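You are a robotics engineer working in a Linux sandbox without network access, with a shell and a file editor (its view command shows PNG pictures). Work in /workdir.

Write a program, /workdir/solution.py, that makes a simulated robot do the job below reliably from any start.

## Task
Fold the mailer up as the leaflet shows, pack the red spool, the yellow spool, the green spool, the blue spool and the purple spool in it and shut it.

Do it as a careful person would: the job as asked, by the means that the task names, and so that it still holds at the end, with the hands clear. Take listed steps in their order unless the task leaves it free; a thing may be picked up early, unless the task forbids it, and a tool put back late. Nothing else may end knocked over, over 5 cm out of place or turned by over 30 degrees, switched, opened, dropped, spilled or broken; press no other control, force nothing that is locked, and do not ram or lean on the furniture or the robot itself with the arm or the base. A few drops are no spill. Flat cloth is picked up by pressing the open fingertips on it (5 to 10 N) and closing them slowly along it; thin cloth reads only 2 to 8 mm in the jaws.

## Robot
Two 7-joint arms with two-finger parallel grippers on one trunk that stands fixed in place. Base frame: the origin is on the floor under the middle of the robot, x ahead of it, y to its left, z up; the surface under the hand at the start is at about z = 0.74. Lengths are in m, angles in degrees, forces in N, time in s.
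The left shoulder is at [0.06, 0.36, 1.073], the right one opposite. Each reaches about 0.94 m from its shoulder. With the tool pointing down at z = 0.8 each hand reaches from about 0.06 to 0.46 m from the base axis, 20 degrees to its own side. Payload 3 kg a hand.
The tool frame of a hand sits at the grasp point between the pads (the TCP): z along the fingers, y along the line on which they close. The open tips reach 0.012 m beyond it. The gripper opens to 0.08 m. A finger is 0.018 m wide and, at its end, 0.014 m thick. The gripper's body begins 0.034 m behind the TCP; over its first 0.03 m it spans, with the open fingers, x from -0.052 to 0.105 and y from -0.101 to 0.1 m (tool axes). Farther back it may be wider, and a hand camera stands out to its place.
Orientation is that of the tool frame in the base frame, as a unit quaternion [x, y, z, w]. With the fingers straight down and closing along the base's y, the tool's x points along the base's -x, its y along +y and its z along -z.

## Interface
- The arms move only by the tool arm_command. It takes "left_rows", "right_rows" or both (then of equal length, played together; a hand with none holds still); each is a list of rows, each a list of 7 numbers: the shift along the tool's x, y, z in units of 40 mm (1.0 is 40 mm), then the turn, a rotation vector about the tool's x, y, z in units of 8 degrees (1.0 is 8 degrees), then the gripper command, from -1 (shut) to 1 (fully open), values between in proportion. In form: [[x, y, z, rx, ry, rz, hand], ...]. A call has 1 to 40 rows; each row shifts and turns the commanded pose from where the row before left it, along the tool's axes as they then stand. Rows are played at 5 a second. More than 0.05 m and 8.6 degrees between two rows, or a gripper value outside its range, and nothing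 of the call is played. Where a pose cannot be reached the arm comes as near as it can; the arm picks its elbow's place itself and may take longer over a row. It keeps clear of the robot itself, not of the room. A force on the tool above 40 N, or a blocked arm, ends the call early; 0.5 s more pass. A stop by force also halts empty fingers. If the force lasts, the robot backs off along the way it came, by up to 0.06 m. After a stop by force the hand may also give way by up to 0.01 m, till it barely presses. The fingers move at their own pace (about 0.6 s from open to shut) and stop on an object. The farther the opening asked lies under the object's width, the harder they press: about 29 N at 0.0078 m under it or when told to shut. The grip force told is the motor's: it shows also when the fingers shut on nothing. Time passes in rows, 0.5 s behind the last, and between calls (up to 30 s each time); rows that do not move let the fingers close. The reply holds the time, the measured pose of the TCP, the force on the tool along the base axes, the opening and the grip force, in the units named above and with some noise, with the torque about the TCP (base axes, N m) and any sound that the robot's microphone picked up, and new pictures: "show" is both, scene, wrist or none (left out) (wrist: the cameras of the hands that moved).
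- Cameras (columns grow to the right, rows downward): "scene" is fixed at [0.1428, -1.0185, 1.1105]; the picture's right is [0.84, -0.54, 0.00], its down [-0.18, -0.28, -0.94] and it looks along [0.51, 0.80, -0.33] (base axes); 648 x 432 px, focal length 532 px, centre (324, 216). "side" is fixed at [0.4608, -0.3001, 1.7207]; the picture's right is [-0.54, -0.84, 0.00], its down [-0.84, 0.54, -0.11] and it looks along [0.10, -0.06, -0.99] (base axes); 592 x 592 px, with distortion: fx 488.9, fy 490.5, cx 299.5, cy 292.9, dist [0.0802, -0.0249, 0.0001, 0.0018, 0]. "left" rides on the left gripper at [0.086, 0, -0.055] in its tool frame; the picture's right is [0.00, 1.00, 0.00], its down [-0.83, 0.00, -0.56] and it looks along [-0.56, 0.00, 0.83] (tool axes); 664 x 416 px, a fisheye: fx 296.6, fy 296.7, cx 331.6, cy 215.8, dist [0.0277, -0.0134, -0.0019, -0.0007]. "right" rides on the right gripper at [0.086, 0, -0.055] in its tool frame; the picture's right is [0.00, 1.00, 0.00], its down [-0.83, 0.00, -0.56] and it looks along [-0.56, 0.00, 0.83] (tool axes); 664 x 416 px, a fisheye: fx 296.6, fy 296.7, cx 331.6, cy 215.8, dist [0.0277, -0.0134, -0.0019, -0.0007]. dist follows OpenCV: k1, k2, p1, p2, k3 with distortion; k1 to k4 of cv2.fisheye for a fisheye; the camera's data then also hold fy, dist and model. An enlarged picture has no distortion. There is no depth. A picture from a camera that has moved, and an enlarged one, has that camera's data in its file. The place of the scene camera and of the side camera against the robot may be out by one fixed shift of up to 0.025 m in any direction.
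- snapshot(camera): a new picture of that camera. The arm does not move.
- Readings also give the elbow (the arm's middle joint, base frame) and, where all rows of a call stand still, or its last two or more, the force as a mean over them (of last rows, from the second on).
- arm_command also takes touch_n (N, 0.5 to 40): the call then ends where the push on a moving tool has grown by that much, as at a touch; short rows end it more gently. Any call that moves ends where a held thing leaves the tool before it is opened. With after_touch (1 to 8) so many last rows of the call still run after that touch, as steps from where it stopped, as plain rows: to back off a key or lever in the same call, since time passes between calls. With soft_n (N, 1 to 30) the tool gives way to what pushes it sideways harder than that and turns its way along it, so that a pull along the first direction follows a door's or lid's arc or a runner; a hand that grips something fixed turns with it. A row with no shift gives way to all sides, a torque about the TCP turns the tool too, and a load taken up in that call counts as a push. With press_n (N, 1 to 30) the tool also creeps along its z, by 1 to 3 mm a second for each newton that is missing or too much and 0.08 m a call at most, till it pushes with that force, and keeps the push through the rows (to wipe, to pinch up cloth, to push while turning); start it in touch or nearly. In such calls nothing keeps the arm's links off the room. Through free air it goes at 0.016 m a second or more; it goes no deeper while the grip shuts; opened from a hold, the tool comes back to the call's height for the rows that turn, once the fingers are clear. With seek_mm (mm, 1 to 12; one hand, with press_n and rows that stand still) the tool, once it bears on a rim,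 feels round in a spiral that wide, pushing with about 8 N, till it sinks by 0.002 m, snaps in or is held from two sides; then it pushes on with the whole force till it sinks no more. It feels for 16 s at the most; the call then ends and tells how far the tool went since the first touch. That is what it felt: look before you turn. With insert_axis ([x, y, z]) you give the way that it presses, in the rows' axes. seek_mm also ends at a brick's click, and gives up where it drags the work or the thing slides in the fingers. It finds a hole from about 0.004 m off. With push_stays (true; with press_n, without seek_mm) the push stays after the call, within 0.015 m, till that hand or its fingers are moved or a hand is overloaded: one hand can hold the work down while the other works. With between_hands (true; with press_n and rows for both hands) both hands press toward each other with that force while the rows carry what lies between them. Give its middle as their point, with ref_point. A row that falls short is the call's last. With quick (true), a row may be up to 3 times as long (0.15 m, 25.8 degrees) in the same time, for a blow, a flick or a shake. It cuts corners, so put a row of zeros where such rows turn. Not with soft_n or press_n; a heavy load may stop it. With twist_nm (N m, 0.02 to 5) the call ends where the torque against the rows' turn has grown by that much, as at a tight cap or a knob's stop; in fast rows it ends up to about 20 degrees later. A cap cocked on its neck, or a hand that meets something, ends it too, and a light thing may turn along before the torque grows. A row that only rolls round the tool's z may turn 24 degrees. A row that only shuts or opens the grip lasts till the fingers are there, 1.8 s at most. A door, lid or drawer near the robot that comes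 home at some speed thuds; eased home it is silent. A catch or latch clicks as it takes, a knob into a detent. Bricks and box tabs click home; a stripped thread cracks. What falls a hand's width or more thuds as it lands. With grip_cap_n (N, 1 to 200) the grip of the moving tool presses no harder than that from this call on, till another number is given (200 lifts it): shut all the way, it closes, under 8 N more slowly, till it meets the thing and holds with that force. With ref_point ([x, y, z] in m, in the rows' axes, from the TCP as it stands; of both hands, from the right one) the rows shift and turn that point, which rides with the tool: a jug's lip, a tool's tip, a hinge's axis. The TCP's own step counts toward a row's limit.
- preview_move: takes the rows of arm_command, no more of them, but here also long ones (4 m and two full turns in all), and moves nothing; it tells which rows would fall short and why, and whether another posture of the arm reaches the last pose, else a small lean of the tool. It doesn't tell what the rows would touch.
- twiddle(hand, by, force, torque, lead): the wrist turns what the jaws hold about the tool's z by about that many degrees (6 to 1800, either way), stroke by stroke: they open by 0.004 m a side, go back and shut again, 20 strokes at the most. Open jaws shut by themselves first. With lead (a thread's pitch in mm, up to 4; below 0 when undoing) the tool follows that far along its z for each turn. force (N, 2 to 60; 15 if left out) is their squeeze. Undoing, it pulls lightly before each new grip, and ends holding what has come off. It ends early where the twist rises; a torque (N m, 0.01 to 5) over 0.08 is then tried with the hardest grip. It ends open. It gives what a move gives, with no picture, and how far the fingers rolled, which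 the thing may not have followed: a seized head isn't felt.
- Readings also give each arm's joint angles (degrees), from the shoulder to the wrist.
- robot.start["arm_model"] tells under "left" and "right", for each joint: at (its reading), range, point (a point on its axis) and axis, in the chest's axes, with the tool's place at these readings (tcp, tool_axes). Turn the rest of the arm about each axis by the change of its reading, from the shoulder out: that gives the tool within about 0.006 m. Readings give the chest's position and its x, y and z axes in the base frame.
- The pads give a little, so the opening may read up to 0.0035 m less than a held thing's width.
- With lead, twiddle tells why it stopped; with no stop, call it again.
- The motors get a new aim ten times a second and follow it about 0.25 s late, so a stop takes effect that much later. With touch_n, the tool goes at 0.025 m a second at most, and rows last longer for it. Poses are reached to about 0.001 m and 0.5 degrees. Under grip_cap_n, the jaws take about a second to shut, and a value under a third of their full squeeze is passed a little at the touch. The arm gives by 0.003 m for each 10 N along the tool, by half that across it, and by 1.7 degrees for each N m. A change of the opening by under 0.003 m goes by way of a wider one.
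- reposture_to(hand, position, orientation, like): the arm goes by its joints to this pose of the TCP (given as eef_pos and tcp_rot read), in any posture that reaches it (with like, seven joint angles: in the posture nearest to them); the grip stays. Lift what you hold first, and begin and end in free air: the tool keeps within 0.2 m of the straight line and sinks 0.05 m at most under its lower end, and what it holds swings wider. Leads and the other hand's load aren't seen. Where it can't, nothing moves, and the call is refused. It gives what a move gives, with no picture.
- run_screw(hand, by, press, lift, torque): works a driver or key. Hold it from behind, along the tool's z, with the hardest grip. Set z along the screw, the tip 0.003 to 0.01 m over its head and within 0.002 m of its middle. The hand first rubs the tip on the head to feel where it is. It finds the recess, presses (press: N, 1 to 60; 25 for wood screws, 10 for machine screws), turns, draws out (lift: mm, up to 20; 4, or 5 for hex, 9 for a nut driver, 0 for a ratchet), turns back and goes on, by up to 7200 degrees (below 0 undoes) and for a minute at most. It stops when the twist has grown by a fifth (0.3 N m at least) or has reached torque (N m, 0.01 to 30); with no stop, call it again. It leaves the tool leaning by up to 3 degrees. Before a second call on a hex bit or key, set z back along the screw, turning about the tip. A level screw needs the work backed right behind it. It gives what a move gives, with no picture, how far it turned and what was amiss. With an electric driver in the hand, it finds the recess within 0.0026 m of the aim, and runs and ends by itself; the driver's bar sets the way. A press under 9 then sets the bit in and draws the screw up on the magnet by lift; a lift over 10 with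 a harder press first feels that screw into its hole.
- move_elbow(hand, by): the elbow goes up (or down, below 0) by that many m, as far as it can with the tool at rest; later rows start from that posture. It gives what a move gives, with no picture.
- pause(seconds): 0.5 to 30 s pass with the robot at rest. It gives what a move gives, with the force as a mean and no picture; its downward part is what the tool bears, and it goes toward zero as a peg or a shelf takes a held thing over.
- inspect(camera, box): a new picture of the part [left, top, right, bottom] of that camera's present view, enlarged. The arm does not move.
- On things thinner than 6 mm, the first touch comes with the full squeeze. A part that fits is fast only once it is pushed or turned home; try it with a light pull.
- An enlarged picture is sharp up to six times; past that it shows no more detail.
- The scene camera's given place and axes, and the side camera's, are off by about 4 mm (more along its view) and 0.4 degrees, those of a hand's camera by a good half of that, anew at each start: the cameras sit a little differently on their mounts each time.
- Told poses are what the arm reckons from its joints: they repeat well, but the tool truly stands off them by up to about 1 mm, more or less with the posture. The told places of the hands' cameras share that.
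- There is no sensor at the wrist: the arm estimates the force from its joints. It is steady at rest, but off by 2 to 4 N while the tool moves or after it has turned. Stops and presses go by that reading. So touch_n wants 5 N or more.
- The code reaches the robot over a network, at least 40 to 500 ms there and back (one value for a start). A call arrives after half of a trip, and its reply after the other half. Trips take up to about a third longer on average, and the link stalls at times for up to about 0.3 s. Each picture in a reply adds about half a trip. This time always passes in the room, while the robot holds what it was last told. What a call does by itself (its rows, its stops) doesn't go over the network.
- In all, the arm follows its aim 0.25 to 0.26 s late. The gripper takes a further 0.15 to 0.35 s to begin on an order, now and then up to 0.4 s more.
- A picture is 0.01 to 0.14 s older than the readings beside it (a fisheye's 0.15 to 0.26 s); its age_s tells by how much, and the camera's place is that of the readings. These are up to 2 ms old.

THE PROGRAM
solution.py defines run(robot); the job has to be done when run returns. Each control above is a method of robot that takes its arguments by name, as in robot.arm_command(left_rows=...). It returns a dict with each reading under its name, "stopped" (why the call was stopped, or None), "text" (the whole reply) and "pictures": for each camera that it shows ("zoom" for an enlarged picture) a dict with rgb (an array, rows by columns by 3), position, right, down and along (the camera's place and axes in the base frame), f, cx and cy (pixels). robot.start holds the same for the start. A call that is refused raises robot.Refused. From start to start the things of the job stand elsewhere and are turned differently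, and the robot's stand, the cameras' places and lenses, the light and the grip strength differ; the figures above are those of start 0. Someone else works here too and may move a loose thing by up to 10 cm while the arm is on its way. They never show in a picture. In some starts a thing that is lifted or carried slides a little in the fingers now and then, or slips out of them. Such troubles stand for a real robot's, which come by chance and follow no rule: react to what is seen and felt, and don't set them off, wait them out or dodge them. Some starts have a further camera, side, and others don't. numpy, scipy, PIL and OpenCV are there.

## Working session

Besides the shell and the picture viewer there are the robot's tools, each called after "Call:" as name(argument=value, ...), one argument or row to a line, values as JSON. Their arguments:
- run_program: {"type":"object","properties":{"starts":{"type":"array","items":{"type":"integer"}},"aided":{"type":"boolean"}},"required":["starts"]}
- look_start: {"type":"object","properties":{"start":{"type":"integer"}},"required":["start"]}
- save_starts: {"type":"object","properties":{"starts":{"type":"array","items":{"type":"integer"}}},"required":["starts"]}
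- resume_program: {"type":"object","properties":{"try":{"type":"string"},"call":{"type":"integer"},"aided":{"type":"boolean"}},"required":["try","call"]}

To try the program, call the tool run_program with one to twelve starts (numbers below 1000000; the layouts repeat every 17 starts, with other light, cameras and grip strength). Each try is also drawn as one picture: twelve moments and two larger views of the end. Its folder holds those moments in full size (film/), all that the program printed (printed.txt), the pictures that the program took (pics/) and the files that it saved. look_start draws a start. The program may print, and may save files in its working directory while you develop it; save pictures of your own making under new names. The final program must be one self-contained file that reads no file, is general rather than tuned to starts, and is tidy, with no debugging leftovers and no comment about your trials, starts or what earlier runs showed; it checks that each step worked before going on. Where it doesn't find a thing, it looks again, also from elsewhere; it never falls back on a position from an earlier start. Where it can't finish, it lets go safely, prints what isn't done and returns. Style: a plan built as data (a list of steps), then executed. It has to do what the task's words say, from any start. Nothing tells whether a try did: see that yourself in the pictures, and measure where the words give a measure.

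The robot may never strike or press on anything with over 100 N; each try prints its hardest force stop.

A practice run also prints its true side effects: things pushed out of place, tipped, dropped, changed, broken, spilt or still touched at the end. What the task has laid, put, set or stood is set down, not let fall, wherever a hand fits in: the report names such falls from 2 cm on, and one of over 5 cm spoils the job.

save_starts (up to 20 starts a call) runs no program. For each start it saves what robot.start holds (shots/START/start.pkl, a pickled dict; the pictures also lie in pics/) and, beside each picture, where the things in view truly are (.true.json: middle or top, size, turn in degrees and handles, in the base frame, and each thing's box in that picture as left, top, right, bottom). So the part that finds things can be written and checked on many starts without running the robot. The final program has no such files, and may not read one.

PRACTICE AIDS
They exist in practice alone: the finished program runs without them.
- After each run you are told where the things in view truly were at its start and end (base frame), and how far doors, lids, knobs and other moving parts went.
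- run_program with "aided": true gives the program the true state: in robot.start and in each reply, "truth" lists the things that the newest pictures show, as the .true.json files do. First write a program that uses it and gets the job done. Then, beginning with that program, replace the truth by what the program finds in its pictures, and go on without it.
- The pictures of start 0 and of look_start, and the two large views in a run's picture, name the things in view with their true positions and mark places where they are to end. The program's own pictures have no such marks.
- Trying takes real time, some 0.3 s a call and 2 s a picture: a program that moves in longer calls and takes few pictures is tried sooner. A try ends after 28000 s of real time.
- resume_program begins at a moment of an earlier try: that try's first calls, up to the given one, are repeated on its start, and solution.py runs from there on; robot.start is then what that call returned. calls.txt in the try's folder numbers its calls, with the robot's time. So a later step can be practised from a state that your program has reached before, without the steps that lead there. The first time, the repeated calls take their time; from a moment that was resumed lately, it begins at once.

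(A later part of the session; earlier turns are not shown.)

```bash
cd /workdir && cat src/core.py src/model.py
```

```text
"""Fold a flat mailer into a box, pack five spools in it and shut it.

Lengths are in mm and angles in degrees. Heights are told from the table.
"""
import re
from collections import namedtuple
from contextlib import suppress
from itertools import groupby

import cv2
import numpy as np
from scipy.sparse.csgraph import dijkstra
from scipy.spatial.transform import Rotation

HANDS = ("left", "right")
OTHER = {"left": "right", "right": "left"}
SIDE = {"left": -1, "right": 1}
SHOULDER = {"left": (60, 360), "right": (60, -360)}
NEAREST, FARTHEST = 316, 783          # reach from a shoulder with the fingers down
TABLE_Z = 740.0
TIP = 12.0                            # the fingertips stand this far beyond the TCP
FINGER_HALF = 9.0                     # half a finger's width
FINGER = 14.5                         # a finger's thickness at its end
FAST, BRISK, EASY, SLOW, CREEP = 40.0, 22.0, 12.0, 4.5, 1.6    # mm a row
ACROSS, UP = np.array([1.0, 0, 0]), np.array([0, 0, 1.0])


class Trouble(Exception):
    """A step could not be done."""


# ---------------------------------------------------------------- geometry

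def cos(a):
    return np.cos(np.radians(a))


def sin(a):
    return np.sin(np.radians(a))


def wrap(a):
    return (a + 180) % 360 - 180


def unit(vectors):
    return vectors / np.maximum(np.linalg.norm(vectors, axis=-1, keepdims=True), 1e-9)


def apart(p, q):
    """Distance along the table."""
    return np.hypot(p[0] - q[0], p[1] - q[1])


def turn(vector):
    return cv2.Rodrigues(np.radians(np.array(vector, float)))[0]


def tool_axes(yaw, lean):
    """Fingers down, turned by yaw from 'camera toward the robot', the wrist leaning along lean."""
    return turn([-lean[1], lean[0], 0]) @ turn(yaw * UP) @ np.diag([-1.0, 1.0, -1.0])


def aim(tip, yaw=0.0, lean=(0.0, 0.0), opening=0.0, pace=FAST):
    """An aim for a hand: the point between its fingertips, its yaw, lean and opening, and the pace."""
    return np.array([*tip, yaw, *lean, opening, pace], float)


def aim_along(tip, axes, near_yaw, opening, pace=FAST):
    """The aim with these tool axes; of its equal yaws, the one nearest to near_yaw."""
    back = -axes[:, 2]
    lean = unit(back[:2]) * np.degrees(np.arctan2(np.hypot(*back[:2]), back[2]))
    x = turn([lean[1], -lean[0], 0]) @ axes[:, 0]
    yaw = near_yaw + wrap(np.degrees(np.arctan2(-x[1], -x[0])) - near_yaw)
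    return aim(tip, yaw, lean, opening, pace)


def changed(a, z=None, opening=None, pace=None):
    a = a.copy()
    for index, value in ((2, z), (6, opening), (7, pace)):
        if value is not None:
            a[index] = value
    return a


def tcp_of(a):
    axes = tool_axes(a[3], a[4:6])
    return a[:3] - TIP * axes[:, 2], axes


def reaches(hand, point):
    distance = apart(point, SHOULDER[hand])
    return (NEAREST < distance) & (distance < FARTHEST)


def lattice(middle, half, step):
    """Poses (x, y, heading) in these steps, up to half on either side of the middle one."""
    axes = [m + s * np.arange(-(h // s), h // s + 1) for m, h, s in zip(middle, half, step)]
    return np.stack(np.meshgrid(*axes), -1).reshape(-1, 3)


def placed(poses, points):
    """Where these points of the mailer are, in each of its poses."""
    c, s = cos(poses[:, 2:] - 90), sin(poses[:, 2:] - 90)
    x, y, z = np.transpose(points)
    return np.stack([poses[:, :1] + c * x - s * y, poses[:, 1:2] + s * x + c * y, 0 * c + z], -1)


class Frame:
    """The mailer's own axes: from the middle of its floor, y toward the lid, x to the right."""

    def __init__(self, x, y, heading):
        self.pose = np.array([x, y, heading], float)
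        self.heading = heading
        self.origin = np.array([x, y, 0.0])
        self.axes = turn((heading - 90) * UP)

    def to_base(self, points):
        return self.origin + np.asarray(points, float) @ self.axes.T

    def from_base(self, points):
        return (points - self.origin) @ self.axes

    def near(self, other):
        return apart(self.origin, other.origin) < 9 and abs(wrap(self.heading - other.heading)) < 3

    def shifted(self, x, y):
        return Frame(*self.to_base((x, y, 0))[:2], self.heading)

    def aim(self, point, yaw, lean=(0, 0), opening=0.0, pace=FAST, contact=(0, 0)):
        """The aim that puts the fingertips' point contact (told for the upright hand) at point.

        The hand's camera stands toward the mailer's front at yaw 0, and to its right at yaw 90.
        """
        lean = self.axes[:2, :2] @ lean
        offset = turn([-lean[1], lean[0], 0]) @ self.axes @ [*contact, 0]
        return aim(self.to_base(point) - offset, self.heading + yaw, lean, opening, pace)


# ---------------------------------------------------------------- the arms

class Arms:
    """Turns lists of aims into rows, and keeps the newest readings."""

    def __init__(self, robot):
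        self.robot = robot
        self.reading = dict(robot.start)
        self.clicks = 0
        self.aim = {hand: aim([0, 0, 0], 55 * SIDE[hand], opening=self.opening(hand)) for hand in HANDS}
        self.trim(*HANDS)

    def note(self, reply):
        self.reading.update(reply)
        self.clicks += reply["text"].count("click")
        return reply

    def heard_tabs(self):
        """Whether both of the inner wall's tabs have clicked home."""
        return self.clicks >= 2

    def opening(self, hand):
        return 1000 * self.reading[hand + "_opening"]

    def force(self, hand):
        return np.array(self.reading[hand + "_wrist_force"])

    def measured(self, hand):
        """Where the hand is, as an aim."""
        axes = Rotation.from_quat(self.reading[hand + "_tcp_rot"]).as_matrix()
        tip = 1000 * np.array(self.reading[hand + "_eef_pos"]) + TIP * axes[:, 2] - TABLE_Z * UP
        return aim_along(tip, axes, self.aim[hand][3], self.aim[hand][6])

    def trim(self, *hands):
        """In free air: take the measured pose as the commanded one, which cancels drift."""
        for hand in hands:
            self.aim[hand] = self.measured(hand)

    def move(self, paths, patience=2):
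        """Play {hand: [aim, ...]} together."""
        tracks = {hand: [self.aim[hand]] for hand in paths}
        for i in range(max(map(len, paths.values()), default=0)):
            goals = {hand: path[min(i, len(path) - 1)] for hand, path in paths.items()}
            count = max(self.row_count(tracks[hand][-1], goals[hand]) for hand in paths)
            for hand in paths:
                between = np.linspace(tracks[hand][-1], goals[hand], count + 1)[1:]
                tracks[hand] += [changed(a, opening=goals[hand][6]) for a in between]
        for first in range(0, max(map(len, tracks.values()), default=0) - 1, 40):
            self.play({hand: track[first:first + 41] for hand, track in tracks.items()}, patience)

    def play(self, tracks, patience):
        """One call. A fingertip that jars on the table stops it, so after a stop it is taken up again, gently."""
        aims = dict(self.aim)
        reply = self.note(self.robot.arm_command(**{hand + "_rows": self.rows(track) for hand, track in tracks.items()}))
        if reply["stopped"]:
            self.trim(*HANDS)
            row = re.search(r"row (\d+)", reply["stopped"])
            rest = {hand: [aims[hand]] for hand in HANDS if hand not in tracks}
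            if patience and row:
                rest.update({hand: track[max(int(row[1]) - 2, 0):] for hand, track in tracks.items()})
            self.move({hand: [changed(path[0], pace=SLOW), *(changed(a, pace=FAST) for a in path[1:])]
                       for hand, path in rest.items()}, max(patience - 1, 0))
            if not (patience and row):
                raise Trouble(reply["stopped"])
        elif "out of reach" in reply["text"]:
            self.trim(*tracks)
            raise Trouble("a pose is out of reach")
        else:
            self.aim.update({hand: changed(track[-1], pace=FAST) for hand, track in tracks.items()})

    def go(self, hand, *aims):
        self.move({hand: aims})

    def travel(self, goals, over):
        """Take {hand: aim} there through free air, crossing no lower than over."""
        paths = {}
        for hand, goal in goals.items():
            now = self.aim[hand]
            paths[hand] = [changed(now, z=max(over, now[2])), changed(goal, z=max(over, goal[2]), pace=FAST), goal]
        self.move(paths)
        self.trim(*goals)

    @staticmethod
    def row_count(a, b):
        rows = max(1, np.linalg.norm(b[:3] - a[:3]) / b[7], np.linalg.norm(b[3:6] - a[3:6]) / 7.6)
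        return int(np.ceil(rows - 1e-6))

    @staticmethod
    def rows(track):
        rows = []
        for a, b in zip(track, track[1:]):
            (p, axes), (q, next_axes) = tcp_of(a), tcp_of(b)
            twist = Rotation.from_matrix(axes.T @ next_axes).as_rotvec(degrees=True)
            rows.append([float(v) for v in (*axes.T @ (q - p) / 40, *twist / 8, np.clip(b[6] / 40 - 1, -1, 1))])
        return rows

    def twist(self):
        """The right forearm's roll. It goes below zero as the elbow goes out."""
        return self.reading["right_joint angles"][4]

    def reposture(self, like):
        """Bring the right arm as near to these joint angles as it gets with its hand where it is."""
        self.note(self.robot.reposture_to(hand="right", position=self.reading["right_eef_pos"],
                                          orientation=self.reading["right_tcp_rot"], like=like))
        self.trim("right")

    def feel_table(self, aims):
        """Take {hand: aim} down till the fingertips touch the table, and tell at what height each hand finds it."""
        self.travel({hand: changed(a, z=4, pace=BRISK) for hand, a in aims.items()}, 0)
        self.move({hand: [changed(a, z=-2.2, pace=CREEP)] for hand, a in aims.items()})
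        levels = {hand: self.measured(hand)[2] for hand in aims}
        return {hand: level if level > -1.4 else 0.3 for hand, level in levels.items()}    # else it is past the edge

    def wait(self, seconds):
        self.note(self.robot.pause(seconds=seconds))


# ---------------------------------------------------------------- the mailer's shape

CARD = 2.8            # its thickness
Panel = namedtuple("Panel", "parent crease out outline")    # in the flat blank, in the mailer's axes


def mirrored(*right_half):
    return [*right_half, *((-x, y) for x, y in reversed(right_half))]


def side_panels(hand):
    s, side = SIDE[hand], hand + " side"
    panels = {
        "side": ("floor", (91.5, 0), (1, 0), [(91.5, -63.2), (136.5, -63.2), (136.5, 63.2), (91.5, 63.2)]),
        "back ear": (side, (0, 63.2), (0, 1), [(94.6, 63.2), (134.7, 63.2), (134.7, 95.5), (125, 115), (94.6, 115)]),
        "front ear": (side, (0, -63.2), (0, -1),
                      [(94.6, -122.6), (125, -122.6), (134.7, -102.5), (134.7, -63.2), (94.6, -63.2)]),
        "wing": ("lid", (87, 0), (1, 0), [(87, 117.5), (95, 119), (110, 134), (124.3, 158), (124.3, 213), (87, 227)]),
    }
    return {f"{hand} {name}": Panel(parent, *(np.multiply(points, (s, 1)) for points in shape))
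            for name, (parent, *shape) in panels.items()}


PANELS = {
    "floor": Panel(None, None, None, mirrored((91.5, -66.5), (91.5, 66.5))),
    "front wall": Panel("floor", (0, -66.5), (0, -1), mirrored((93, -111.6), (93, -66.5))),
    "wall top": Panel("front wall", (0, -111.6), (0, -1), mirrored((88.5, -118.5), (88.5, -111.6))),
    "inner wall": Panel("wall top", (0, -118.5), (0, -1),
                        mirrored((33, -162), (34, -165), (67, -165), (68, -162), (86, -162), (88.5, -118.5))),
    "back wall": Panel("floor", (0, 66.5), (0, 1), mirrored((93, 66.5), (93, 112))),
    "lid": Panel("back wall", (0, 112), (0, 1), mirrored((87, 112), (87, 235))),
    "flap": Panel("lid", (0, 235), (0, 1), mirrored((82.5, 235), (71, 271))),
    **side_panels("left"),
    **side_panels("right"),
}
MIDDLE = np.array([0, 53.0, 0])       # of the flat blank

SLOTS = [[(s * 32, -58.5), (s * 68.5, -58.5), (s * 68.5, -62.7), (s * 32, -62.7)] for s in (-1, 1)]
CREASES = list(PANELS)[1:]
TRAY = ["front wall", "wall top", "inner wall",
        *(f"{hand} {name}" for hand in HANDS for name in ("side", "front ear", "back ear"))]
LID_PARTS = ["left wing", "right wing", "flap"]
FINE = 4              # cells to the mm in the blank's map


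def blank_map():
    """Which panel lies where in the flat blank (counted from 1), from (-140, -170) on."""
    cells = np.zeros((445 * FINE, 280 * FINE), np.uint8)
    outlines = [*enumerate((panel.outline for panel in PANELS.values()), 1), *((0, slot) for slot in SLOTS)]
    for number, outline in outlines:
        cv2.fillPoly(cells, [np.int32(np.round(np.add(outline, (140, 170)) * FINE))], number)
    return cells


def edge_marks(spacing=6):
    """Points along all edges of the flat panels, on both faces: panel, place, and the edge's direction."""
    marks = []
    for index, outline in [*enumerate(panel.outline for panel in PANELS.values()), *((0, slot) for slot in SLOTS)]:
        for p, q in zip(np.array(outline), np.roll(outline, -1, 0)):
            count = int(apart(p, q) / spacing)
            marks += [(index, *(p + (q - p) * (i + 0.5) / count), z, *unit(q - p), 0)
                      for i in range(count) for z in (0, CARD)]
    marks = np.array(marks)
    return marks[:, 0].astype(int), marks[:, 1:4], marks[:, 4:]


BLANK_MAP = blank_map()
MARK_PANEL, MARK_PLACE, MARK_ALONG = edge_marks()
DOTS = 7 * np.argwhere(BLANK_MAP.T[::7 * FINE, ::7 * FINE, None])    # points all over the panels
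DOT_PANEL, DOT_PLACE = BLANK_MAP[DOTS[:, 1] * FINE, DOTS[:, 0] * FINE] - 1, DOTS - (140, 170, -CARD / 2)


class Shape:
    """The mailer in space, for a state: x, y, heading and the angles of its creases."""

    def __init__(self, state):
        frame = Frame(*state[:3])
        poses = {"floor": (frame.axes, frame.origin)}
        for name, angle in zip(CREASES, state[3:]):
            parent, crease, out, _ = PANELS[name]
            (axes, origin), hinge = poses[parent], np.array([*crease, CARD / 2])
            folded = axes @ turn([angle * out[1], -angle * out[0], 0])
            poses[name] = folded, origin + (axes - folded) @ hinge
        self.axes, self.origins = map(np.array, zip(*poses.values()))
        self.marks = np.einsum("nij,nj->ni", self.axes[MARK_PANEL], MARK_PLACE) + self.origins[MARK_PANEL]

    def at(self, panel, points):
        index = list(PANELS).index(panel)
        return self.origins[index] + np.asarray(points) @ self.axes[index].T

    def dots(self):
        return np.einsum("nij,nj->ni", self.axes[DOT_PANEL], DOT_PLACE) + self.origins[DOT_PANEL]

    def directions(self):
        return np.einsum("nij,nj->ni", self.axes[MARK_PANEL], MARK_ALONG)

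    def depth(self, eye, points):
        """How far it is from the eye to the card, in the direction of each point."""
        rays, nearest = unit(points - eye), np.full(len(points), np.inf)
        for number, (axes, origin) in enumerate(zip(self.axes, self.origins), 1):
            start, ways = (eye - origin) @ axes, rays @ axes
            for face in (0, CARD):
                far = (face - start[2]) / (ways[:, 2] + 1e-12)
                column = np.clip((start[0] + far * ways[:, 0] + 140) * FINE + 0.5, 0, 280 * FINE - 1).astype(int)
                row = np.clip((start[1] + far * ways[:, 1] + 170) * FINE + 0.5, 0, 445 * FINE - 1).astype(int)
                nearest = np.where((BLANK_MAP[row, column] == number) & (0 < far) & (far < nearest), far, nearest)
        return nearest


# ---------------------------------------------------------------- the table

CELL = 4
GRID = np.stack(np.mgrid[200:1000:CELL, -820:300:CELL, 0:1], -1)[:, :, 0].astype(float)
BLANK = mirrored((88, -165), (135, -122), (137, 115), (125, 213), (71, 271))    # a line round the flat blank


def cell_of(points):
    cells = np.round((points[..., :2] - GRID[0, 0, :2]) / CELL)
    return tuple(np.clip(cells, 0, np.subtract(GRID.shape[:2], 1)).astype(int).T)


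def cover(frame, *outlines):
    """The table's cells under these outlines, which are told in the mailer's axes."""
    cells = np.zeros(GRID.shape[:2], np.uint8)
    for outline in outlines:
        corners = (frame.to_base([(x, y, 0) for x, y in outline]) - GRID[0, 0]) / CELL
        cv2.fillPoly(cells, [np.int32(corners[:, 1::-1].round())], 1)
    return cells > 0


def room_from(cells):
    """For each of the table's cells, how far it is from these."""
    return cv2.distanceTransform(np.uint8(~cells), cv2.DIST_L2, 5) * CELL


def distance_from(point):
    return apart(np.moveaxis(GRID, -1, 0), point)
```

```bash
cd /workdir && cat src/carry.py src/plan.py src/dev.py
```

```text
# ---------------------------------------------------------------- moving spools

LOW, OVER_WALL = 38, 60               # the fingertips' heights for carrying a spool


def grip_yaw(job, hand, colour, wanted):
    """The yaw near wanted at which the open fingers have room on both sides of the spool."""
    taken = job.cluttered | job.spool_cells(but=colour)
    if job.angles["front wall"] > 45:
        taken |= cover(job.frame, PANELS["floor"].outline) & ~cover(job.frame, mirrored((84, -54), (84, 56)))
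    room, place = room_from(taken), job.spools[colour]

    def merit(yaw):
        fingers = place + np.outer(np.r_[-44:-15:4, 16:45:4], (-sin(yaw), cos(yaw)))
        return min(*room[cell_of(fingers)], 26) - abs(yaw - wanted) / 30

    return max(SIDE[hand] * np.arange(-15, 121, 15), key=merit)


def pick(job, hand, colour, yaw):
    """Look at a spool from close above it, and take it."""
    arms = job.arms
    for _ in range(4):
        place = job.spools[colour]
        arms.travel({hand: aim((*place, 75), grip_yaw(job, hand, colour, yaw), opening=64)}, 75)
        job.require(colour in job.look_at_spools(hand), f"the {colour} spool isn't to be seen")
        if apart(place, job.spools[colour]) < 12:
            break
    boxed = cover(job.frame, PANELS["floor"].outline)[cell_of(job.spools[colour])]
    grip = aim((*job.spools[colour], 6 + CARD * boxed), arms.aim[hand][3], opening=50 if boxed else 64, pace=EASY)
    arms.move({hand: [changed(grip, z=52, pace=BRISK), grip, *[changed(grip, opening=12)] * 4]}, patience=0)
    job.picked[hand] = arms.aim[hand]
    require_held(job, hand)


def has_spool(arms, hand):
    return arms.aim[hand][6] == 12 and 17 < arms.opening(hand) < 46


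def require_held(job, hand):
    job.require(has_spool(job.arms, hand), "the spool isn't in the jaws")


def way_round(job, start, goal):
    """The point by which the way from start to goal is short and keeps off the other things on the table."""
    points = (start[:2] + goal[:2]) / 2 + np.mgrid[-160:161:20, -160:161:20].reshape(2, -1).T
    legs = np.concatenate([np.linspace(end[:2], points, 15) for end in (start, goal)])
    cramped = np.maximum(55 - room_from(job.cluttered)[cell_of(legs)], 0).sum(1)
    return points[np.argmin(np.hypot(apart(points.T, start), apart(points.T, goal)) + cramped)]


def carry(job, hand, goal, height):
    """Take the held spool over the aim goal, keeping it low."""
    start, goal = changed(job.arms.aim[hand], z=height), changed(goal, height, 12, FAST)
    halfway = np.r_[way_round(job, start, goal), (start[2:] + goal[2:]) / 2]
    job.arms.move({hand: [changed(start, pace=BRISK), halfway, goal]}, patience=0)
    require_held(job, hand)


def put(job, hand, goal, height):
    """Carry the held spool to the aim goal at this height, set it down and let go."""
    carry(job, hand, goal, height)
    job.arms.move({hand: [changed(goal, goal[2] + 14, 12, BRISK), changed(goal, opening=12, pace=SLOW)]}, patience=0)
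    job.arms.go(hand, *[changed(goal, opening=45)] * 4, changed(goal, 75, 45, BRISK))


def park(job, colour, needed):
    """Set a spool down at the nearest free place off the needed cells."""
    place = job.spools[colour]
    hand = "left" if reaches("left", place) and place[1] > job.frame.origin[1] else "right"
    cells = np.moveaxis(GRID, -1, 0)
    on_table = (cells[0] > job.spot.origin[0] - 55) & (cells[1] > min(y for _, y in job.spools.values()) - 8)
    free = (on_table & reaches(hand, cells) & (reaches("left", cells) | (cells[1] < job.spot.origin[1]))
            & (room_from(needed) > 40) & (room_from(job.cluttered | job.spool_cells(but=colour)) > 58))
    job.require(free.any(), f"there is no free place for the {colour} spool")
    goal = GRID[free][np.argmin((distance_from(place) + np.maximum(cells[1] - 60, 0))[free])]
    job.arms.travel({OTHER[hand]: ASIDE[OTHER[hand]]}, OVER_TRAY)
    pick(job, hand, colour, 45 * SIDE[hand])
    goal = aim(goal + 6 * UP, job.arms.aim[hand][3])
    put(job, hand, goal, LOW)
    job.spools[colour] = goal[:2]
    job.arms.go(hand, *[changed(goal, 90, 70)] * 2)
    job.require(colour in job.look_at_spools(hand), f"the {colour} spool isn't where it was set aside")


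def packed(job):
    """Which spools are at their places. The hands look from far enough off to leave each other room to work."""
    aims = {hand: job.frame.aim((s * 255, 0, 200), s * 90, opening=80) for hand, s in SIDE.items()}
    job.arms.move({hand: [changed(a, z=max(job.arms.aim[hand][2], 110)), a] for hand, a in aims.items()})
    job.arms.trim(*HANDS)
    views = [job.view(hand) for hand in HANDS]
    job.locate(views)
    seen = job.spools_in(views)
    job.spools.update(seen)
    rough = job.tipped & job.placed    # a patch of colour tells a place only roughly
    return [colour for colour, place in seen.items()
            if apart(job.frame.from_base([*place, 0]), PLACES[colour]) < (25 if colour in rough else 11)]


def pack(job, colour):
    """Put a spool at its place in the box."""
    if colour in packed(job):
        return
    x, y, yaw = PLACES[colour]
    across = job.frame.from_base([*job.spools[colour], 0])[0]
    hand = "left" if reaches("left", job.spools[colour]) and across < 0 else "right"
    pick(job, hand, colour, 90 * SIDE[hand])
    if abs(across) > 170:
        carry(job, hand, job.frame.aim((205 * np.sign(across), y, 0), yaw * SIDE[hand]), LOW)
    job.look(OTHER[hand])
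    put(job, hand, job.frame.aim((x, y, 6 + CARD), yaw * SIDE[hand]), OVER_WALL)
    job.placed.add(colour)
    job.require(colour in packed(job), f"the {colour} spool isn't at its place in the box")


def count_spools(job):
    """See that no spool has left its place."""
    for colour in sorted(set(PLACES) - set(packed(job))):
        pack(job, colour)


# ---------------------------------------------------------------- moving the blank

ASIDE = {"left": aim((500, 280, OVER_LID), -55, opening=70), "right": aim((590, -620, OVER_LID), 55, opening=70)}
WORK_ROOM = mirrored((150, -66), (145, 120), (134, 222), (80, 284))    # what folding needs free of tall things
HAND_ROOM = [(-165, -265), (165, -265), (165, 190), (245, 190), (245, 500), (-165, 500)]    # ... and of spools

STRIDE = np.array([25, 25, 12])       # between the poses among which the blank's way is sought
REGRIP = 9                            # a change of grip is worth this many strides

# Where a hand can bear on the flat blank's edge: the point, the yaw that faces it, and the opening.
# Two hands squeeze the blank between them. Where the left one can't reach it, the right one shoves it.
Touch = namedtuple("Touch", "point yaw opening")
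PAIRS = [(Touch((-136.5, 0), -90, 70), Touch((136.5, 0), 90, 70)),
         (Touch((-87.2, -143), -90, 0), Touch((87.2, -143), 90, 0)),
         (Touch((-124.3, 185), -90, 16), Touch((124.3, 185), 90, 16)),
         (Touch((0, -165), 0, 76), Touch((0, 271), 180, 76))]
SHOVES = [*PAIRS[-1], Touch((105.5, 220), 160, 0), *(Touch((s * 136, y), s * 90, 70) for s in (-1, 1) for y in (0, 44))]
GRIPS = [*(dict(zip(HANDS, pair[::order])) for pair in PAIRS for order in (1, -1)), *({"right": one} for one in SHOVES)]


def choose_spot(job):
    """Where both hands reach all round the blank, and nothing stands in their way.

    The blank's front points well to the left of the right shoulder, so that the left hand has room there.
    """

    def cost(frame):
        def distance(hand, *point):
            return apart(frame.to_base((*point, 0)), SHOULDER[hand])

        x, y = frame.origin[:2] - SHOULDER["right"]
        strains = distance("left", -45, 215) - 860, 220 - distance("right", 0, -225), 322 - distance("right", 70, -105)
        return (np.sum(cover(frame, WORK_ROOM) & job.cluttered) * 4 + np.maximum(strains, 0) @ (8, 8, 2)
                + apart(frame.origin, (475, -180)) + 4 * abs(np.degrees(np.arctan2(y, x)) - 23 - frame.heading))

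    return min((Frame(x, y, heading) for x in range(435, 476, 10) for y in range(-280, -129, 10)
                for heading in range(-12, 7, 3)), key=cost)


def fingertips(touch, gap=0, z=0):
    return np.r_[touch.point + (FINGER_HALF + gap) * np.array([sin(touch.yaw), -cos(touch.yaw)]), z]


def touching(frame, hand, touch, gap=0, z=0, pace=FAST):
    yaw = 90 * SIDE[hand] + wrap(frame.heading + touch.yaw - 90 * SIDE[hand])
    return aim(frame.to_base(fingertips(touch, gap, z)), yaw, opening=touch.opening, pace=pace)


def strain(poses, grip):
    """For each of the blank's poses, how much of the hands' reach and turn this grip takes: 1 is all of it."""
    parts = []
    for hand, touch in grip.items():
        distance = apart(placed(poses, [fingertips(touch)])[:, 0].T, SHOULDER[hand])
        parts += [(2 * distance - FARTHEST - NEAREST) / (FARTHEST - NEAREST),
                  wrap(poses[:, 2] + touch.yaw - 90 * SIDE[hand]) / 62]
    return np.abs(parts).max(0)


def moves_between(starts, ends):
    moves = ends - starts
    moves[..., 2] = wrap(moves[..., 2])
    return moves


def strides_between(poses, grip, frame):
    """How far it is between each two of these poses; zero where the grip can't take the blank straight there.

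    One hand can only push toward the blank's middle.
    """
    moves = moves_between(poses[:, None], poses) / STRIDE
    strides = np.linalg.norm(moves, axis=2)
    if "left" not in grip:
        strides *= unit(moves) @ frame.axes @ unit(MIDDLE - fingertips(grip["right"])) > cos(14)
    return strides * (strides < 3.3) * (abs(moves[..., 2]) < 1.1)


def way_through(stops):
    poses = [stops[0]]
    for move in moves_between(stops[:-1], stops[1:]):
        poses += list(poses[-1] + np.linspace(0, move, int(np.linalg.norm(move / (11, 11, 3))) + 2)[1:])
    return [Frame(*pose) for pose in poses]


def toll(poses, goal, cluttered):
    """What a stride counts in each of these poses: more near other things, and near the table's front edge."""
    room = room_from(cluttered & (GRID[..., 0] > goal.origin[0]))[cell_of(placed(poses, MARK_PLACE[::10]))]
    forward = goal.origin[0] + 15 - placed(poses, [MIDDLE])[:, 0, 0]
    return 1 + np.sum(np.maximum(36 - room, 0) ** 2, 0) / 400 + (np.maximum(forward, 0) / 27) ** 4


def plan_carries(frame, goal, cluttered):
    """The grips that bring the blank to the goal by a short and roomy way, each with the poses that it passes."""
    poses = lattice(frame.pose, (250, 450, 180), STRIDE)
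    poses = np.r_[[frame.pose, goal.pose], poses[poses[:, 1] < goal.origin[1] + 80]]
    tolls = toll(poses, goal, cluttered)
    strains = np.array([strain(poses, grip) for grip in GRIPS])
    strains[:, 2:] += 0.05    # to spare, for the blank doesn't come to lie just as planned
    shovable = [(poses[:, 2] == frame.heading) | ("left" in grip) for grip in GRIPS]
    grips, stops = np.nonzero((strains < 1) & (tolls < tolls[:2].max() + 30) & shovable)

    costs = REGRIP * np.float32(stops == stops[:, None])
    for number, grip in enumerate(GRIPS):
        own = stops[grips == number]
        costs[np.ix_(*[grips == number] * 2)] = strides_between(poses[own], grip, frame) * (tolls[own, None] + tolls[own]) / 2
    to_go, after, _ = dijkstra(costs.T, indices=np.flatnonzero(stops == 1), min_only=True, return_predecessors=True)
    to_go[stops > 0] = np.inf
    if np.isinf(to_go).all():
        raise Trouble("the blank has no way to the work spot")
    route = [np.argmin(to_go)]
    while after[route[-1]] >= 0:
        route.append(after[route[-1]])
    return [(GRIPS[number], way_through(poses[stops[list(leg)]])) for number, leg in groupby(route, grips.item)]


def slide(job, grip, way):
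    """Take the blank by its edges and slide it through these poses, if it lies at the first of them."""
    arms = job.arms

    def aims(pose, gap, z, pace=FAST):
        return {hand: touching(pose, hand, touch, gap, z, pace) for hand, touch in grip.items()}

    arms.travel({**ASIDE, **aims(way[0], 8, 90)}, 75)
    job.look(*grip)
    if not job.frame.near(way[0]):
        return
    error = moves_between(way[0].pose, job.frame.pose)
    way = [Frame(*pose.pose + error * part) for pose, part in zip(way, np.linspace(1, 0, len(way)))]
    levels = arms.feel_table(aims(way[0], 7, 0))
    stages = *[(way[0], 7, SLOW)] * 2, (way[0], -2.5, 3), *((pose, -2.5, 6) for pose in way)
    with suppress(Trouble):    # a fingertip that comes to rub on the table ends the way early
        arms.move({hand: [aims(pose, gap, levels[hand] + SKIM + 0.2, pace)[hand] for pose, gap, pace in stages]
                   for hand in grip})
    job.frame = min(way, key=lambda pose: sum(apart(a, arms.aim[hand]) for hand, a in aims(pose, -2.5, 0).items()))
    arms.move({hand: [a, changed(a, z=90, pace=FAST)] for hand, a in aims(job.frame, 8, 4, SLOW).items()})
    job.look(*grip)


def swept_by(carries):
    """The table's cells that the blank and the hands pass over."""
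    cells = np.zeros(GRID.shape[:2], bool)
    for grip, way in carries:
        for pose in way:
            cells |= cover(pose, BLANK)
            for hand, touch in grip.items():
                cells |= distance_from(touching(pose, hand, touch, -15)) < 55
    return cells


def bring_blank(job):
    """Slide the blank to the work spot between the two hands, after setting aside the spools in its way."""
    job.spot = choose_spot(job)
    for _ in range(25):
        unwind_wrist(job)
        carries = [] if job.frame.near(job.spot) else plan_carries(job.frame, job.spot, job.cluttered)
        needed = cover(job.spot, HAND_ROOM) | swept_by(carries)
        room = room_from(needed)
        in_the_way = [colour for colour, place in job.spools.items() if room[cell_of(place)] < 27]
        if in_the_way:
            park(job, max(in_the_way, key=lambda colour: job.spools[colour][1]), needed)
        elif carries:
            slide(job, *carries[0])
        else:
            return
    raise Trouble("the blank doesn't come to the work spot")

# ---------------------------------------------------------------- the job

class Job:
    """What is known of the mailer, the spools and the table."""

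    def __init__(self, robot):
        self.arms = Arms(robot)
        self.frame = None
        self.spot = None
        self.angles = dict.fromkeys(CREASES, 0.0)
        self.spools = {}
        self.tipped, self.placed = set(), set()
        self.picked = {}
        self.cluttered = None
        self.mounts = {hand: np.zeros(6) for hand in HANDS}
        self.wood = {hand: View(hand, robot.start["pictures"][hand], {}).wood for hand in HANDS}

    @staticmethod
    def require(condition, complaint):
        if not condition:
            raise Trouble(complaint)

    def state(self):
        return np.r_[self.frame.pose, [self.angles[name] for name in CREASES]]

    def take(self, fitted):
        x, y, heading, *angles = fitted.state
        self.frame, self.angles, self.mounts = Frame(x, y, wrap(heading)), dict(zip(CREASES, angles)), fitted.mounts

    def front_edge(self):
        """How far the inner wall's free edge is from the floor's front crease, and at what slope."""
        _, y, z = self.frame.from_base(Shape(self.state()).at("inner wall", (0, -162, 0)))
        return np.hypot(y + 66.5, z), np.degrees(np.arctan2(z, -66.5 - y))

    def view(self, hand):
        picture = self.arms.note(self.arms.robot.snapshot(camera=hand))["pictures"][hand]
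        view = View(hand, picture, {h: self.arms.measured(h) for h in HANDS}, self.wood[hand])
        view.mount(self.mounts[hand])
        return view

    def views_from(self, stations):
        views = []
        for aims in stations:
            self.arms.travel(aims, min(a[2] for a in aims.values()))
            views += map(self.view, aims)
        return views

    def look(self, *hands, loose=(), expect=()):
        self.angles.update(expect)
        self.locate([self.view(hand) for hand in hands], loose)

    def locate(self, views, loose=()):
        """Fit the mailer to these views. The loose creases may stand at any angle, and it may have been moved."""

        def fitted(pose):
            state = np.r_[pose, self.state()[3:]]
            for crease in loose:
                state = scan(views, state, crease, self.cluttered)
            doubt = [4, 4, 2, *(8 if name in loose or self.angles[name] > 4 else 0 for name in CREASES)]
            return fit(views, state, self.mounts, doubt)

        if self.arms.heard_tabs():
            self.angles.update(dict.fromkeys(TRAY, 90))
        best = fitted(self.frame.pose)
        for good_enough, span in (0.8, (120, 120, 30)), (0.35, (240, 240, 180)):
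            if best.agreement < good_enough:
                elsewhere = best_of(map(fitted, search(views, best.state, span)[:2]))
                if elsewhere.agreement > max(best.agreement + 0.1, 0.55):
                    best = elsewhere
        self.require(best.agreement > 0.35, "the mailer isn't to be seen")
        self.take(best)

    def spools_in(self, views):
        """The spools that these views show. One that may have tipped over is sought along its way to the mailer."""
        middle, areas = self.frame.origin, {}
        for colour in self.tipped:
            detour = distance_from(self.spools[colour]) + distance_from(middle) - apart(self.spools[colour], middle)
            areas[colour] = (detour < 400) & ~self.cluttered
        return {**find_tipped(views, areas), **find_spools(views)}

    def look_at_spools(self, hand):
        """Note the spools that stand near this hand, and tell which they are."""
        view = self.view(hand)
        seen = {colour: place for colour, place in self.spools_in([view]).items()
                if apart(place, view.eye) < 1.2 * view.eye[2]}
        self.spools.update(seen)
        return seen

    def spool_cells(self, but=None, radius=19):
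        cells = np.zeros(GRID.shape[:2], bool)
        for colour, place in self.spools.items():
            if colour != but:
                cells |= distance_from(place) < radius
        return cells


STATIONS = [{"left": aim((420, -60, 290), 0, opening=80), "right": aim((400, -480, 290), 0, opening=80)},
            {"left": aim((600, -80, 290), -70, opening=80), "right": aim((620, -560, 290), 70, opening=80)},
            {"left": aim((560, 130, 290), -120, opening=80), "right": aim((620, -300, 290), 120, opening=80)},
            {"left": aim((400, -200, 290), -90, opening=80), "right": aim((420, -640, 290), 90, opening=80)}]


def look_round(job):
    """Views of the table from high up: from two places, and from more while a spool is missing."""
    views = job.views_from(STATIONS[:2])
    for aims in STATIONS[2:]:
        if len(find_spools(views)) < len(PLACES):
            views += job.views_from([aims])
    return views


def survey(job):
    """Find the blank, the spools and the free part of the table."""
    views = look_round(job)
    flat = np.zeros(len(CREASES))
    best = best_of(fit(views, np.r_[pose, flat], job.mounts, np.r_[10, 10, 5, flat], 1)
                   for pose in search(views, np.r_[560, -330, 0, flat], (210, 270, 180)))
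    job.require(best.agreement > 0.7, "the flat mailer isn't to be seen")
    job.take(best)
    for view in views:
        view.mount(job.mounts[view.hand])
    job.spools = find_spools(views)
    job.require(len(job.spools) == len(PLACES), "a spool isn't to be seen")
    job.cluttered = find_clutter(views, (room_from(cover(job.frame, BLANK)) < 6) | job.spool_cells(radius=30))


def calibrate(job):
    """See the flat blank from three sides with each hand, which tells how the cameras sit on their mounts."""
    views = job.views_from([{hand: job.frame.aim((s * x, y, 130), s * yaw) for hand, s in SIDE.items()}
                            for x, y, yaw in ((125, 170, 150), (110, 40, 90), (130, -40, 20))])
    fitted = fit(views, job.state(), job.mounts, np.r_[5, 5, 2, np.zeros(len(CREASES))], 1)
    job.require(fitted.agreement > 0.7, "the flat mailer isn't where it was put")
    job.take(fitted)


# Where each spool goes in the box, and the yaw of the hand that sets it down.
PLACES = {"red": (-50, -7, 90), "yellow": (0, -7, 90), "green": (50, -7, 90), "blue": (31, 32, 0), "purple": (-31, 32, 0)}

Step = namedtuple("Step", "name act arguments", defaults=[()])
PLAN = [
    Step("find the things", survey),
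    Step("bring the blank between the hands", bring_blank),
    Step("calibrate the cameras", calibrate),
    Step("fold the right side up", fold_side, ["right"]),
    Step("fold the left side up", fold_side, ["left"]),
    Step("fold the left ears in", fold_ears, ["left"]),
    Step("fold the right ears in", fold_ears, ["right"]),
    Step("lift the front wall", lift_front),
    Step("roll the inner wall over", roll_front),
    Step("seat the tabs", seat_front),
    Step("raise the back wall and the lid", raise_lid),
    Step("fold the wings and the flap in", fold_wings_and_flap),
    *(Step(f"pack the {colour} spool", pack, [colour]) for colour in PLACES),
    Step("count the spools in the box", count_spools),
    Step("shut the lid", shut),
]


def let_go(job):
    """Put back a spool that is still held, release the card, and back the hands out, the lower one last."""
    arms = job.arms
    for hand in sorted(HANDS, key=lambda hand: -arms.aim[hand][2]):
        for goal in job.picked.get(hand), changed(arms.aim[hand], z=8):
            if has_spool(arms, hand):
                with suppress(Trouble):
                    put(job, hand, goal, OVER_WALL)
        free = changed(arms.aim[hand], opening=40 if 1 < arms.opening(hand) < 40 else None, pace=EASY)
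        back = free.copy()
        back[:3] -= 80 * tcp_of(free)[1][:, 2] * (free[2] < OVER_LID - 5)
        with suppress(Trouble):
            arms.go(hand, free, free, free, back)
    unwind_wrist(job)
    for hand in ("right", "left"):
        now = arms.aim[hand]
        arms.travel({hand: ASIDE[hand]}, OVER_LID if job.angles["back wall"] > 15 else now[2])


def find_again(job):
    """Look for the mailer and the spools anew."""
    views = look_round(job)
    if job.arms.heard_tabs():
        job.locate(views, ["back wall", "lid", *(name for name in LID_PARTS if job.angles[name] < 80)])
    else:
        job.locate(views, ["left side", "right side", "front wall"])
    job.tipped = set(PLACES) - set(find_spools(views))
    job.spools.update(job.spools_in(views))


def attempt(job, step):
    """Do a step. After a mishap let go, look again and start it anew. Tells whether it is done."""
    for mishaps in range(4):
        try:
            if mishaps:
                let_go(job)
                if job.frame:
                    find_again(job)
            unwind_wrist(job)
            step.act(job, *step.arguments)
            return True
        except (Trouble, job.arms.robot.Refused) as trouble:
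            print(f"Couldn't {step.name}: {trouble}")
    return False


def run(robot):
    job, left_to_do = Job(robot), list(PLAN)
    while left_to_do and attempt(job, left_to_do[0]):
        left_to_do.pop(0)
    if left_to_do:
        print("Not done:", "; ".join(step.name for step in left_to_do))
    attempt(job, Step("take the hands away", let_go))

# ---- development helpers (aided) ----
import pickle, traceback
np.set_printoptions(precision=1,suppress=True,linewidth=200)
TR={}; FRESH=[]; SHOTS=[]; NOW={'step':''}; USE_TRUTH=False; VERBOSE=True
TN={k:'mailer '+k.replace('wing','lid wing').replace('flap','lid flap') for k in CREASES}
AB={k:''.join(w[0] for w in k.split()) for k in CREASES}
def log(*a): open('log.txt','a').write(' '.join(str(x) for x in a)+'\n')
def _take(r):
    if r.get('truth'):
        FRESH[:]=[t['name'] for t in r['truth']]
        for t in r['truth']: TR[t['name']]=t
def true_frame():
    m=TR['mailer']; c=np.array(m['centre'][:2])*1e3; a=m['yaw']
    return Frame(*c,wrap(a+90))
def true_state():
    ang={k:TR.get(TN[k],{}).get('now',0) for k in CREASES}
    if 'mailer back wall' not in FRESH and 'mailer lid' in FRESH:
        p=true_frame().from_base(np.array(TR['mailer lid']['pivot'])*1e3-TABLE_Z*UP); ang['back wall']=np.degrees(np.arctan2(p[2]-1.4,p[1]-66.5)); TR.setdefault('mailer back wall',{})['now']=ang['back wall']
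    return np.r_[true_frame().pose,[ang[k] for k in CREASES]]
def show(st,fresh=True):
    return f"{st[0]:.0f},{st[1]:.0f},{st[2]:.0f} "+' '.join(f"{AB[k]}{v:.0f}" for k,v in zip(CREASES,st[3:]) if abs(v)>1.5 and not (k in TRAY and abs(v-90)<2.5) and (not fresh or TN[k] in FRESH or k=='back wall'))
_note=Arms.note; CALLS=[0]
def note(self,r):
    _take(r); CALLS[0]+=1
    if r.get('stopped'): log('  STOP',r['stopped'][:130])
    extra=[l for l in r.get('text','').split('\n') if l and not l.startswith(('t:','left_','right_','chest','left joints','right joints','stopped in','stops so far')) and 'times; it has' not in l]
    _note(self,r)
    if not r.get('pictures'):
        if extra: log('  TEXT',' / '.join(extra)[:200])
        if VERBOSE and NOW.get('job') and NOW['job'].frame:
            fr=true_frame() if 'mailer' in TR else NOW['job'].frame
            log(f" .{CALLS[0]} {self.reading['t']:.0f}s",show(true_state())+f" t{TR['mailer']['tilt']}" if 'mailer' in TR else '',*[f"| {fr.from_base(self.measured(h)[:3]).round()} F{(self.force(h)@fr.axes).round()} o{self.opening(h):.1f} g{self.reading[h+'_finger_force']:.0f} j{self.reading[h+'_joint angles'][4]:.0f}" for h in HANDS])
    return r
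Arms.note=note
_view=Job.view
def view(self,hand):
    v=_view(self,hand); p=dict(v.picture); p['rgb']=cv2.imencode('.png',p['rgb'])[1]
    rec=dict(step=NOW['step'],call=CALLS[0],hand=hand,picture=p,hands=v.hands,wood=v.wood,mount=self.mounts[hand],truth=true_state() if 'mailer' in TR else None,spools={c:np.array(TR[c+' spool']['centre'])*1e3 for c in PLACES if c+' spool' in TR},prior=self.state() if self.frame else None,look=NOW.get('look'))
    pickle.dump(rec,open('looks.pkl','ab')); return v
Job.view=view
_locate=Job.locate; _tk=Job.take
def tk(self,f): self.agreement=f.agreement; _tk(self,f)
Job.take=tk
def locate(self,views,loose=()):
    pickle.dump(dict(locate=len(views),loose=loose,prior=self.state(),call=CALLS[0],step=NOW['step']),open('looks.pkl','ab'))
    _locate(self,views,loose)
    st=self.state(); who=''.join(v.hand[0] for v in views)
    if 'mailer' in TR:
        t=true_state(); log(f'  look{CALLS[0]}',who,f'{self.agreement:.2f} err',(st-t)[:3],show(st,False))
    else: log(f'  look{CALLS[0]}',who,f'{self.agreement:.2f}',show(st,False))
Job.locate=locate
_te=trace_ear
def trace_ear(v,s,n):
    a=_te(v,s,n); log('  ear',AB[n],a); return a
_wb=packed
def packed(job):
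    r=_wb(job); log('  box',*[f"{c[0]}{job.frame.from_base([*p,0])[:2].round()}" for c,p in job.spools.items()]); return r
_las=Job.look_at_spools
def las(self,hand):
    seen=_las(self,hand); log('  spools',hand[0],*[f"{c}{p-np.array(TR[c+' spool']['centre'][:2])*1e3 if c+' spool' in TR else p.round()}" for c,p in seen.items()]); return seen
Job.look_at_spools=las
_attempt=attempt
def print(*a):
    import builtins,sys
    e=sys.exc_info()[1]
    log('TROUBLE',*[str(x)[:150] for x in a],[(f.name,f.lineno) for f in traceback.extract_tb(e.__traceback__)][1:] if e else '')
def attempt(job,step):
    NOW['step']=step.name; NOW['job']=job; log('##',step.name,CALLS[0],round(job.arms.reading['t']))
    ok=_attempt(job,step)
    if ok and step.act in (survey,calibrate): log('  mounts',*job.mounts.values(),'err',job.frame.pose-true_frame().pose if 'mailer' in TR else '')
    if ok and step.act is bring_blank: log('  spot',job.spot.pose)
    if ok: pickle.dump((step.name,CALLS[0],{k:(v.pose if isinstance(v,Frame) else v) for k,v in vars(job).items() if k!='arms'},job.arms.aim),open('jobs.pkl','ab'))
    return ok
_run=run
def run(robot):
    _take(robot.start)
    try: _run(robot)
    except Exception: log(traceback.format_exc()[-900:])

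_play=Arms.play; CHUNK={}
def play(self,tracks,patience):
    n=CHUNK.get(NOW['step'],40)
    for i in range(0,len(next(iter(tracks.values())))-1,n): _play(self,{h:t[i:i+n+1] for h,t in tracks.items()},patience)
Arms.play=play
LIFT=False
def revive(robot,saved):
    _take(robot.start); name,CALLS[0],d,aims=pickle.loads(saved); job=Job.__new__(Job); job.arms=Arms(robot); job.arms.aim=aims; job.tipped=set(); job.placed=set(); job.arms.clicks=2*(d["angles"]["inner wall"]>80)
    for k,v in d.items(): setattr(job,k,Frame(*v) if k in('frame','spot') else v)
    for k in CREASES: TR.setdefault(TN[k],{'now':job.angles[k]})
    if LIFT: job.arms.trim(*HANDS); job.arms.travel({h:changed(job.arms.aim[h],z=max(job.arms.aim[h][2],30)) for h in HANDS},0)
    return job,[s.name for s in PLAN].index(name)+1
```

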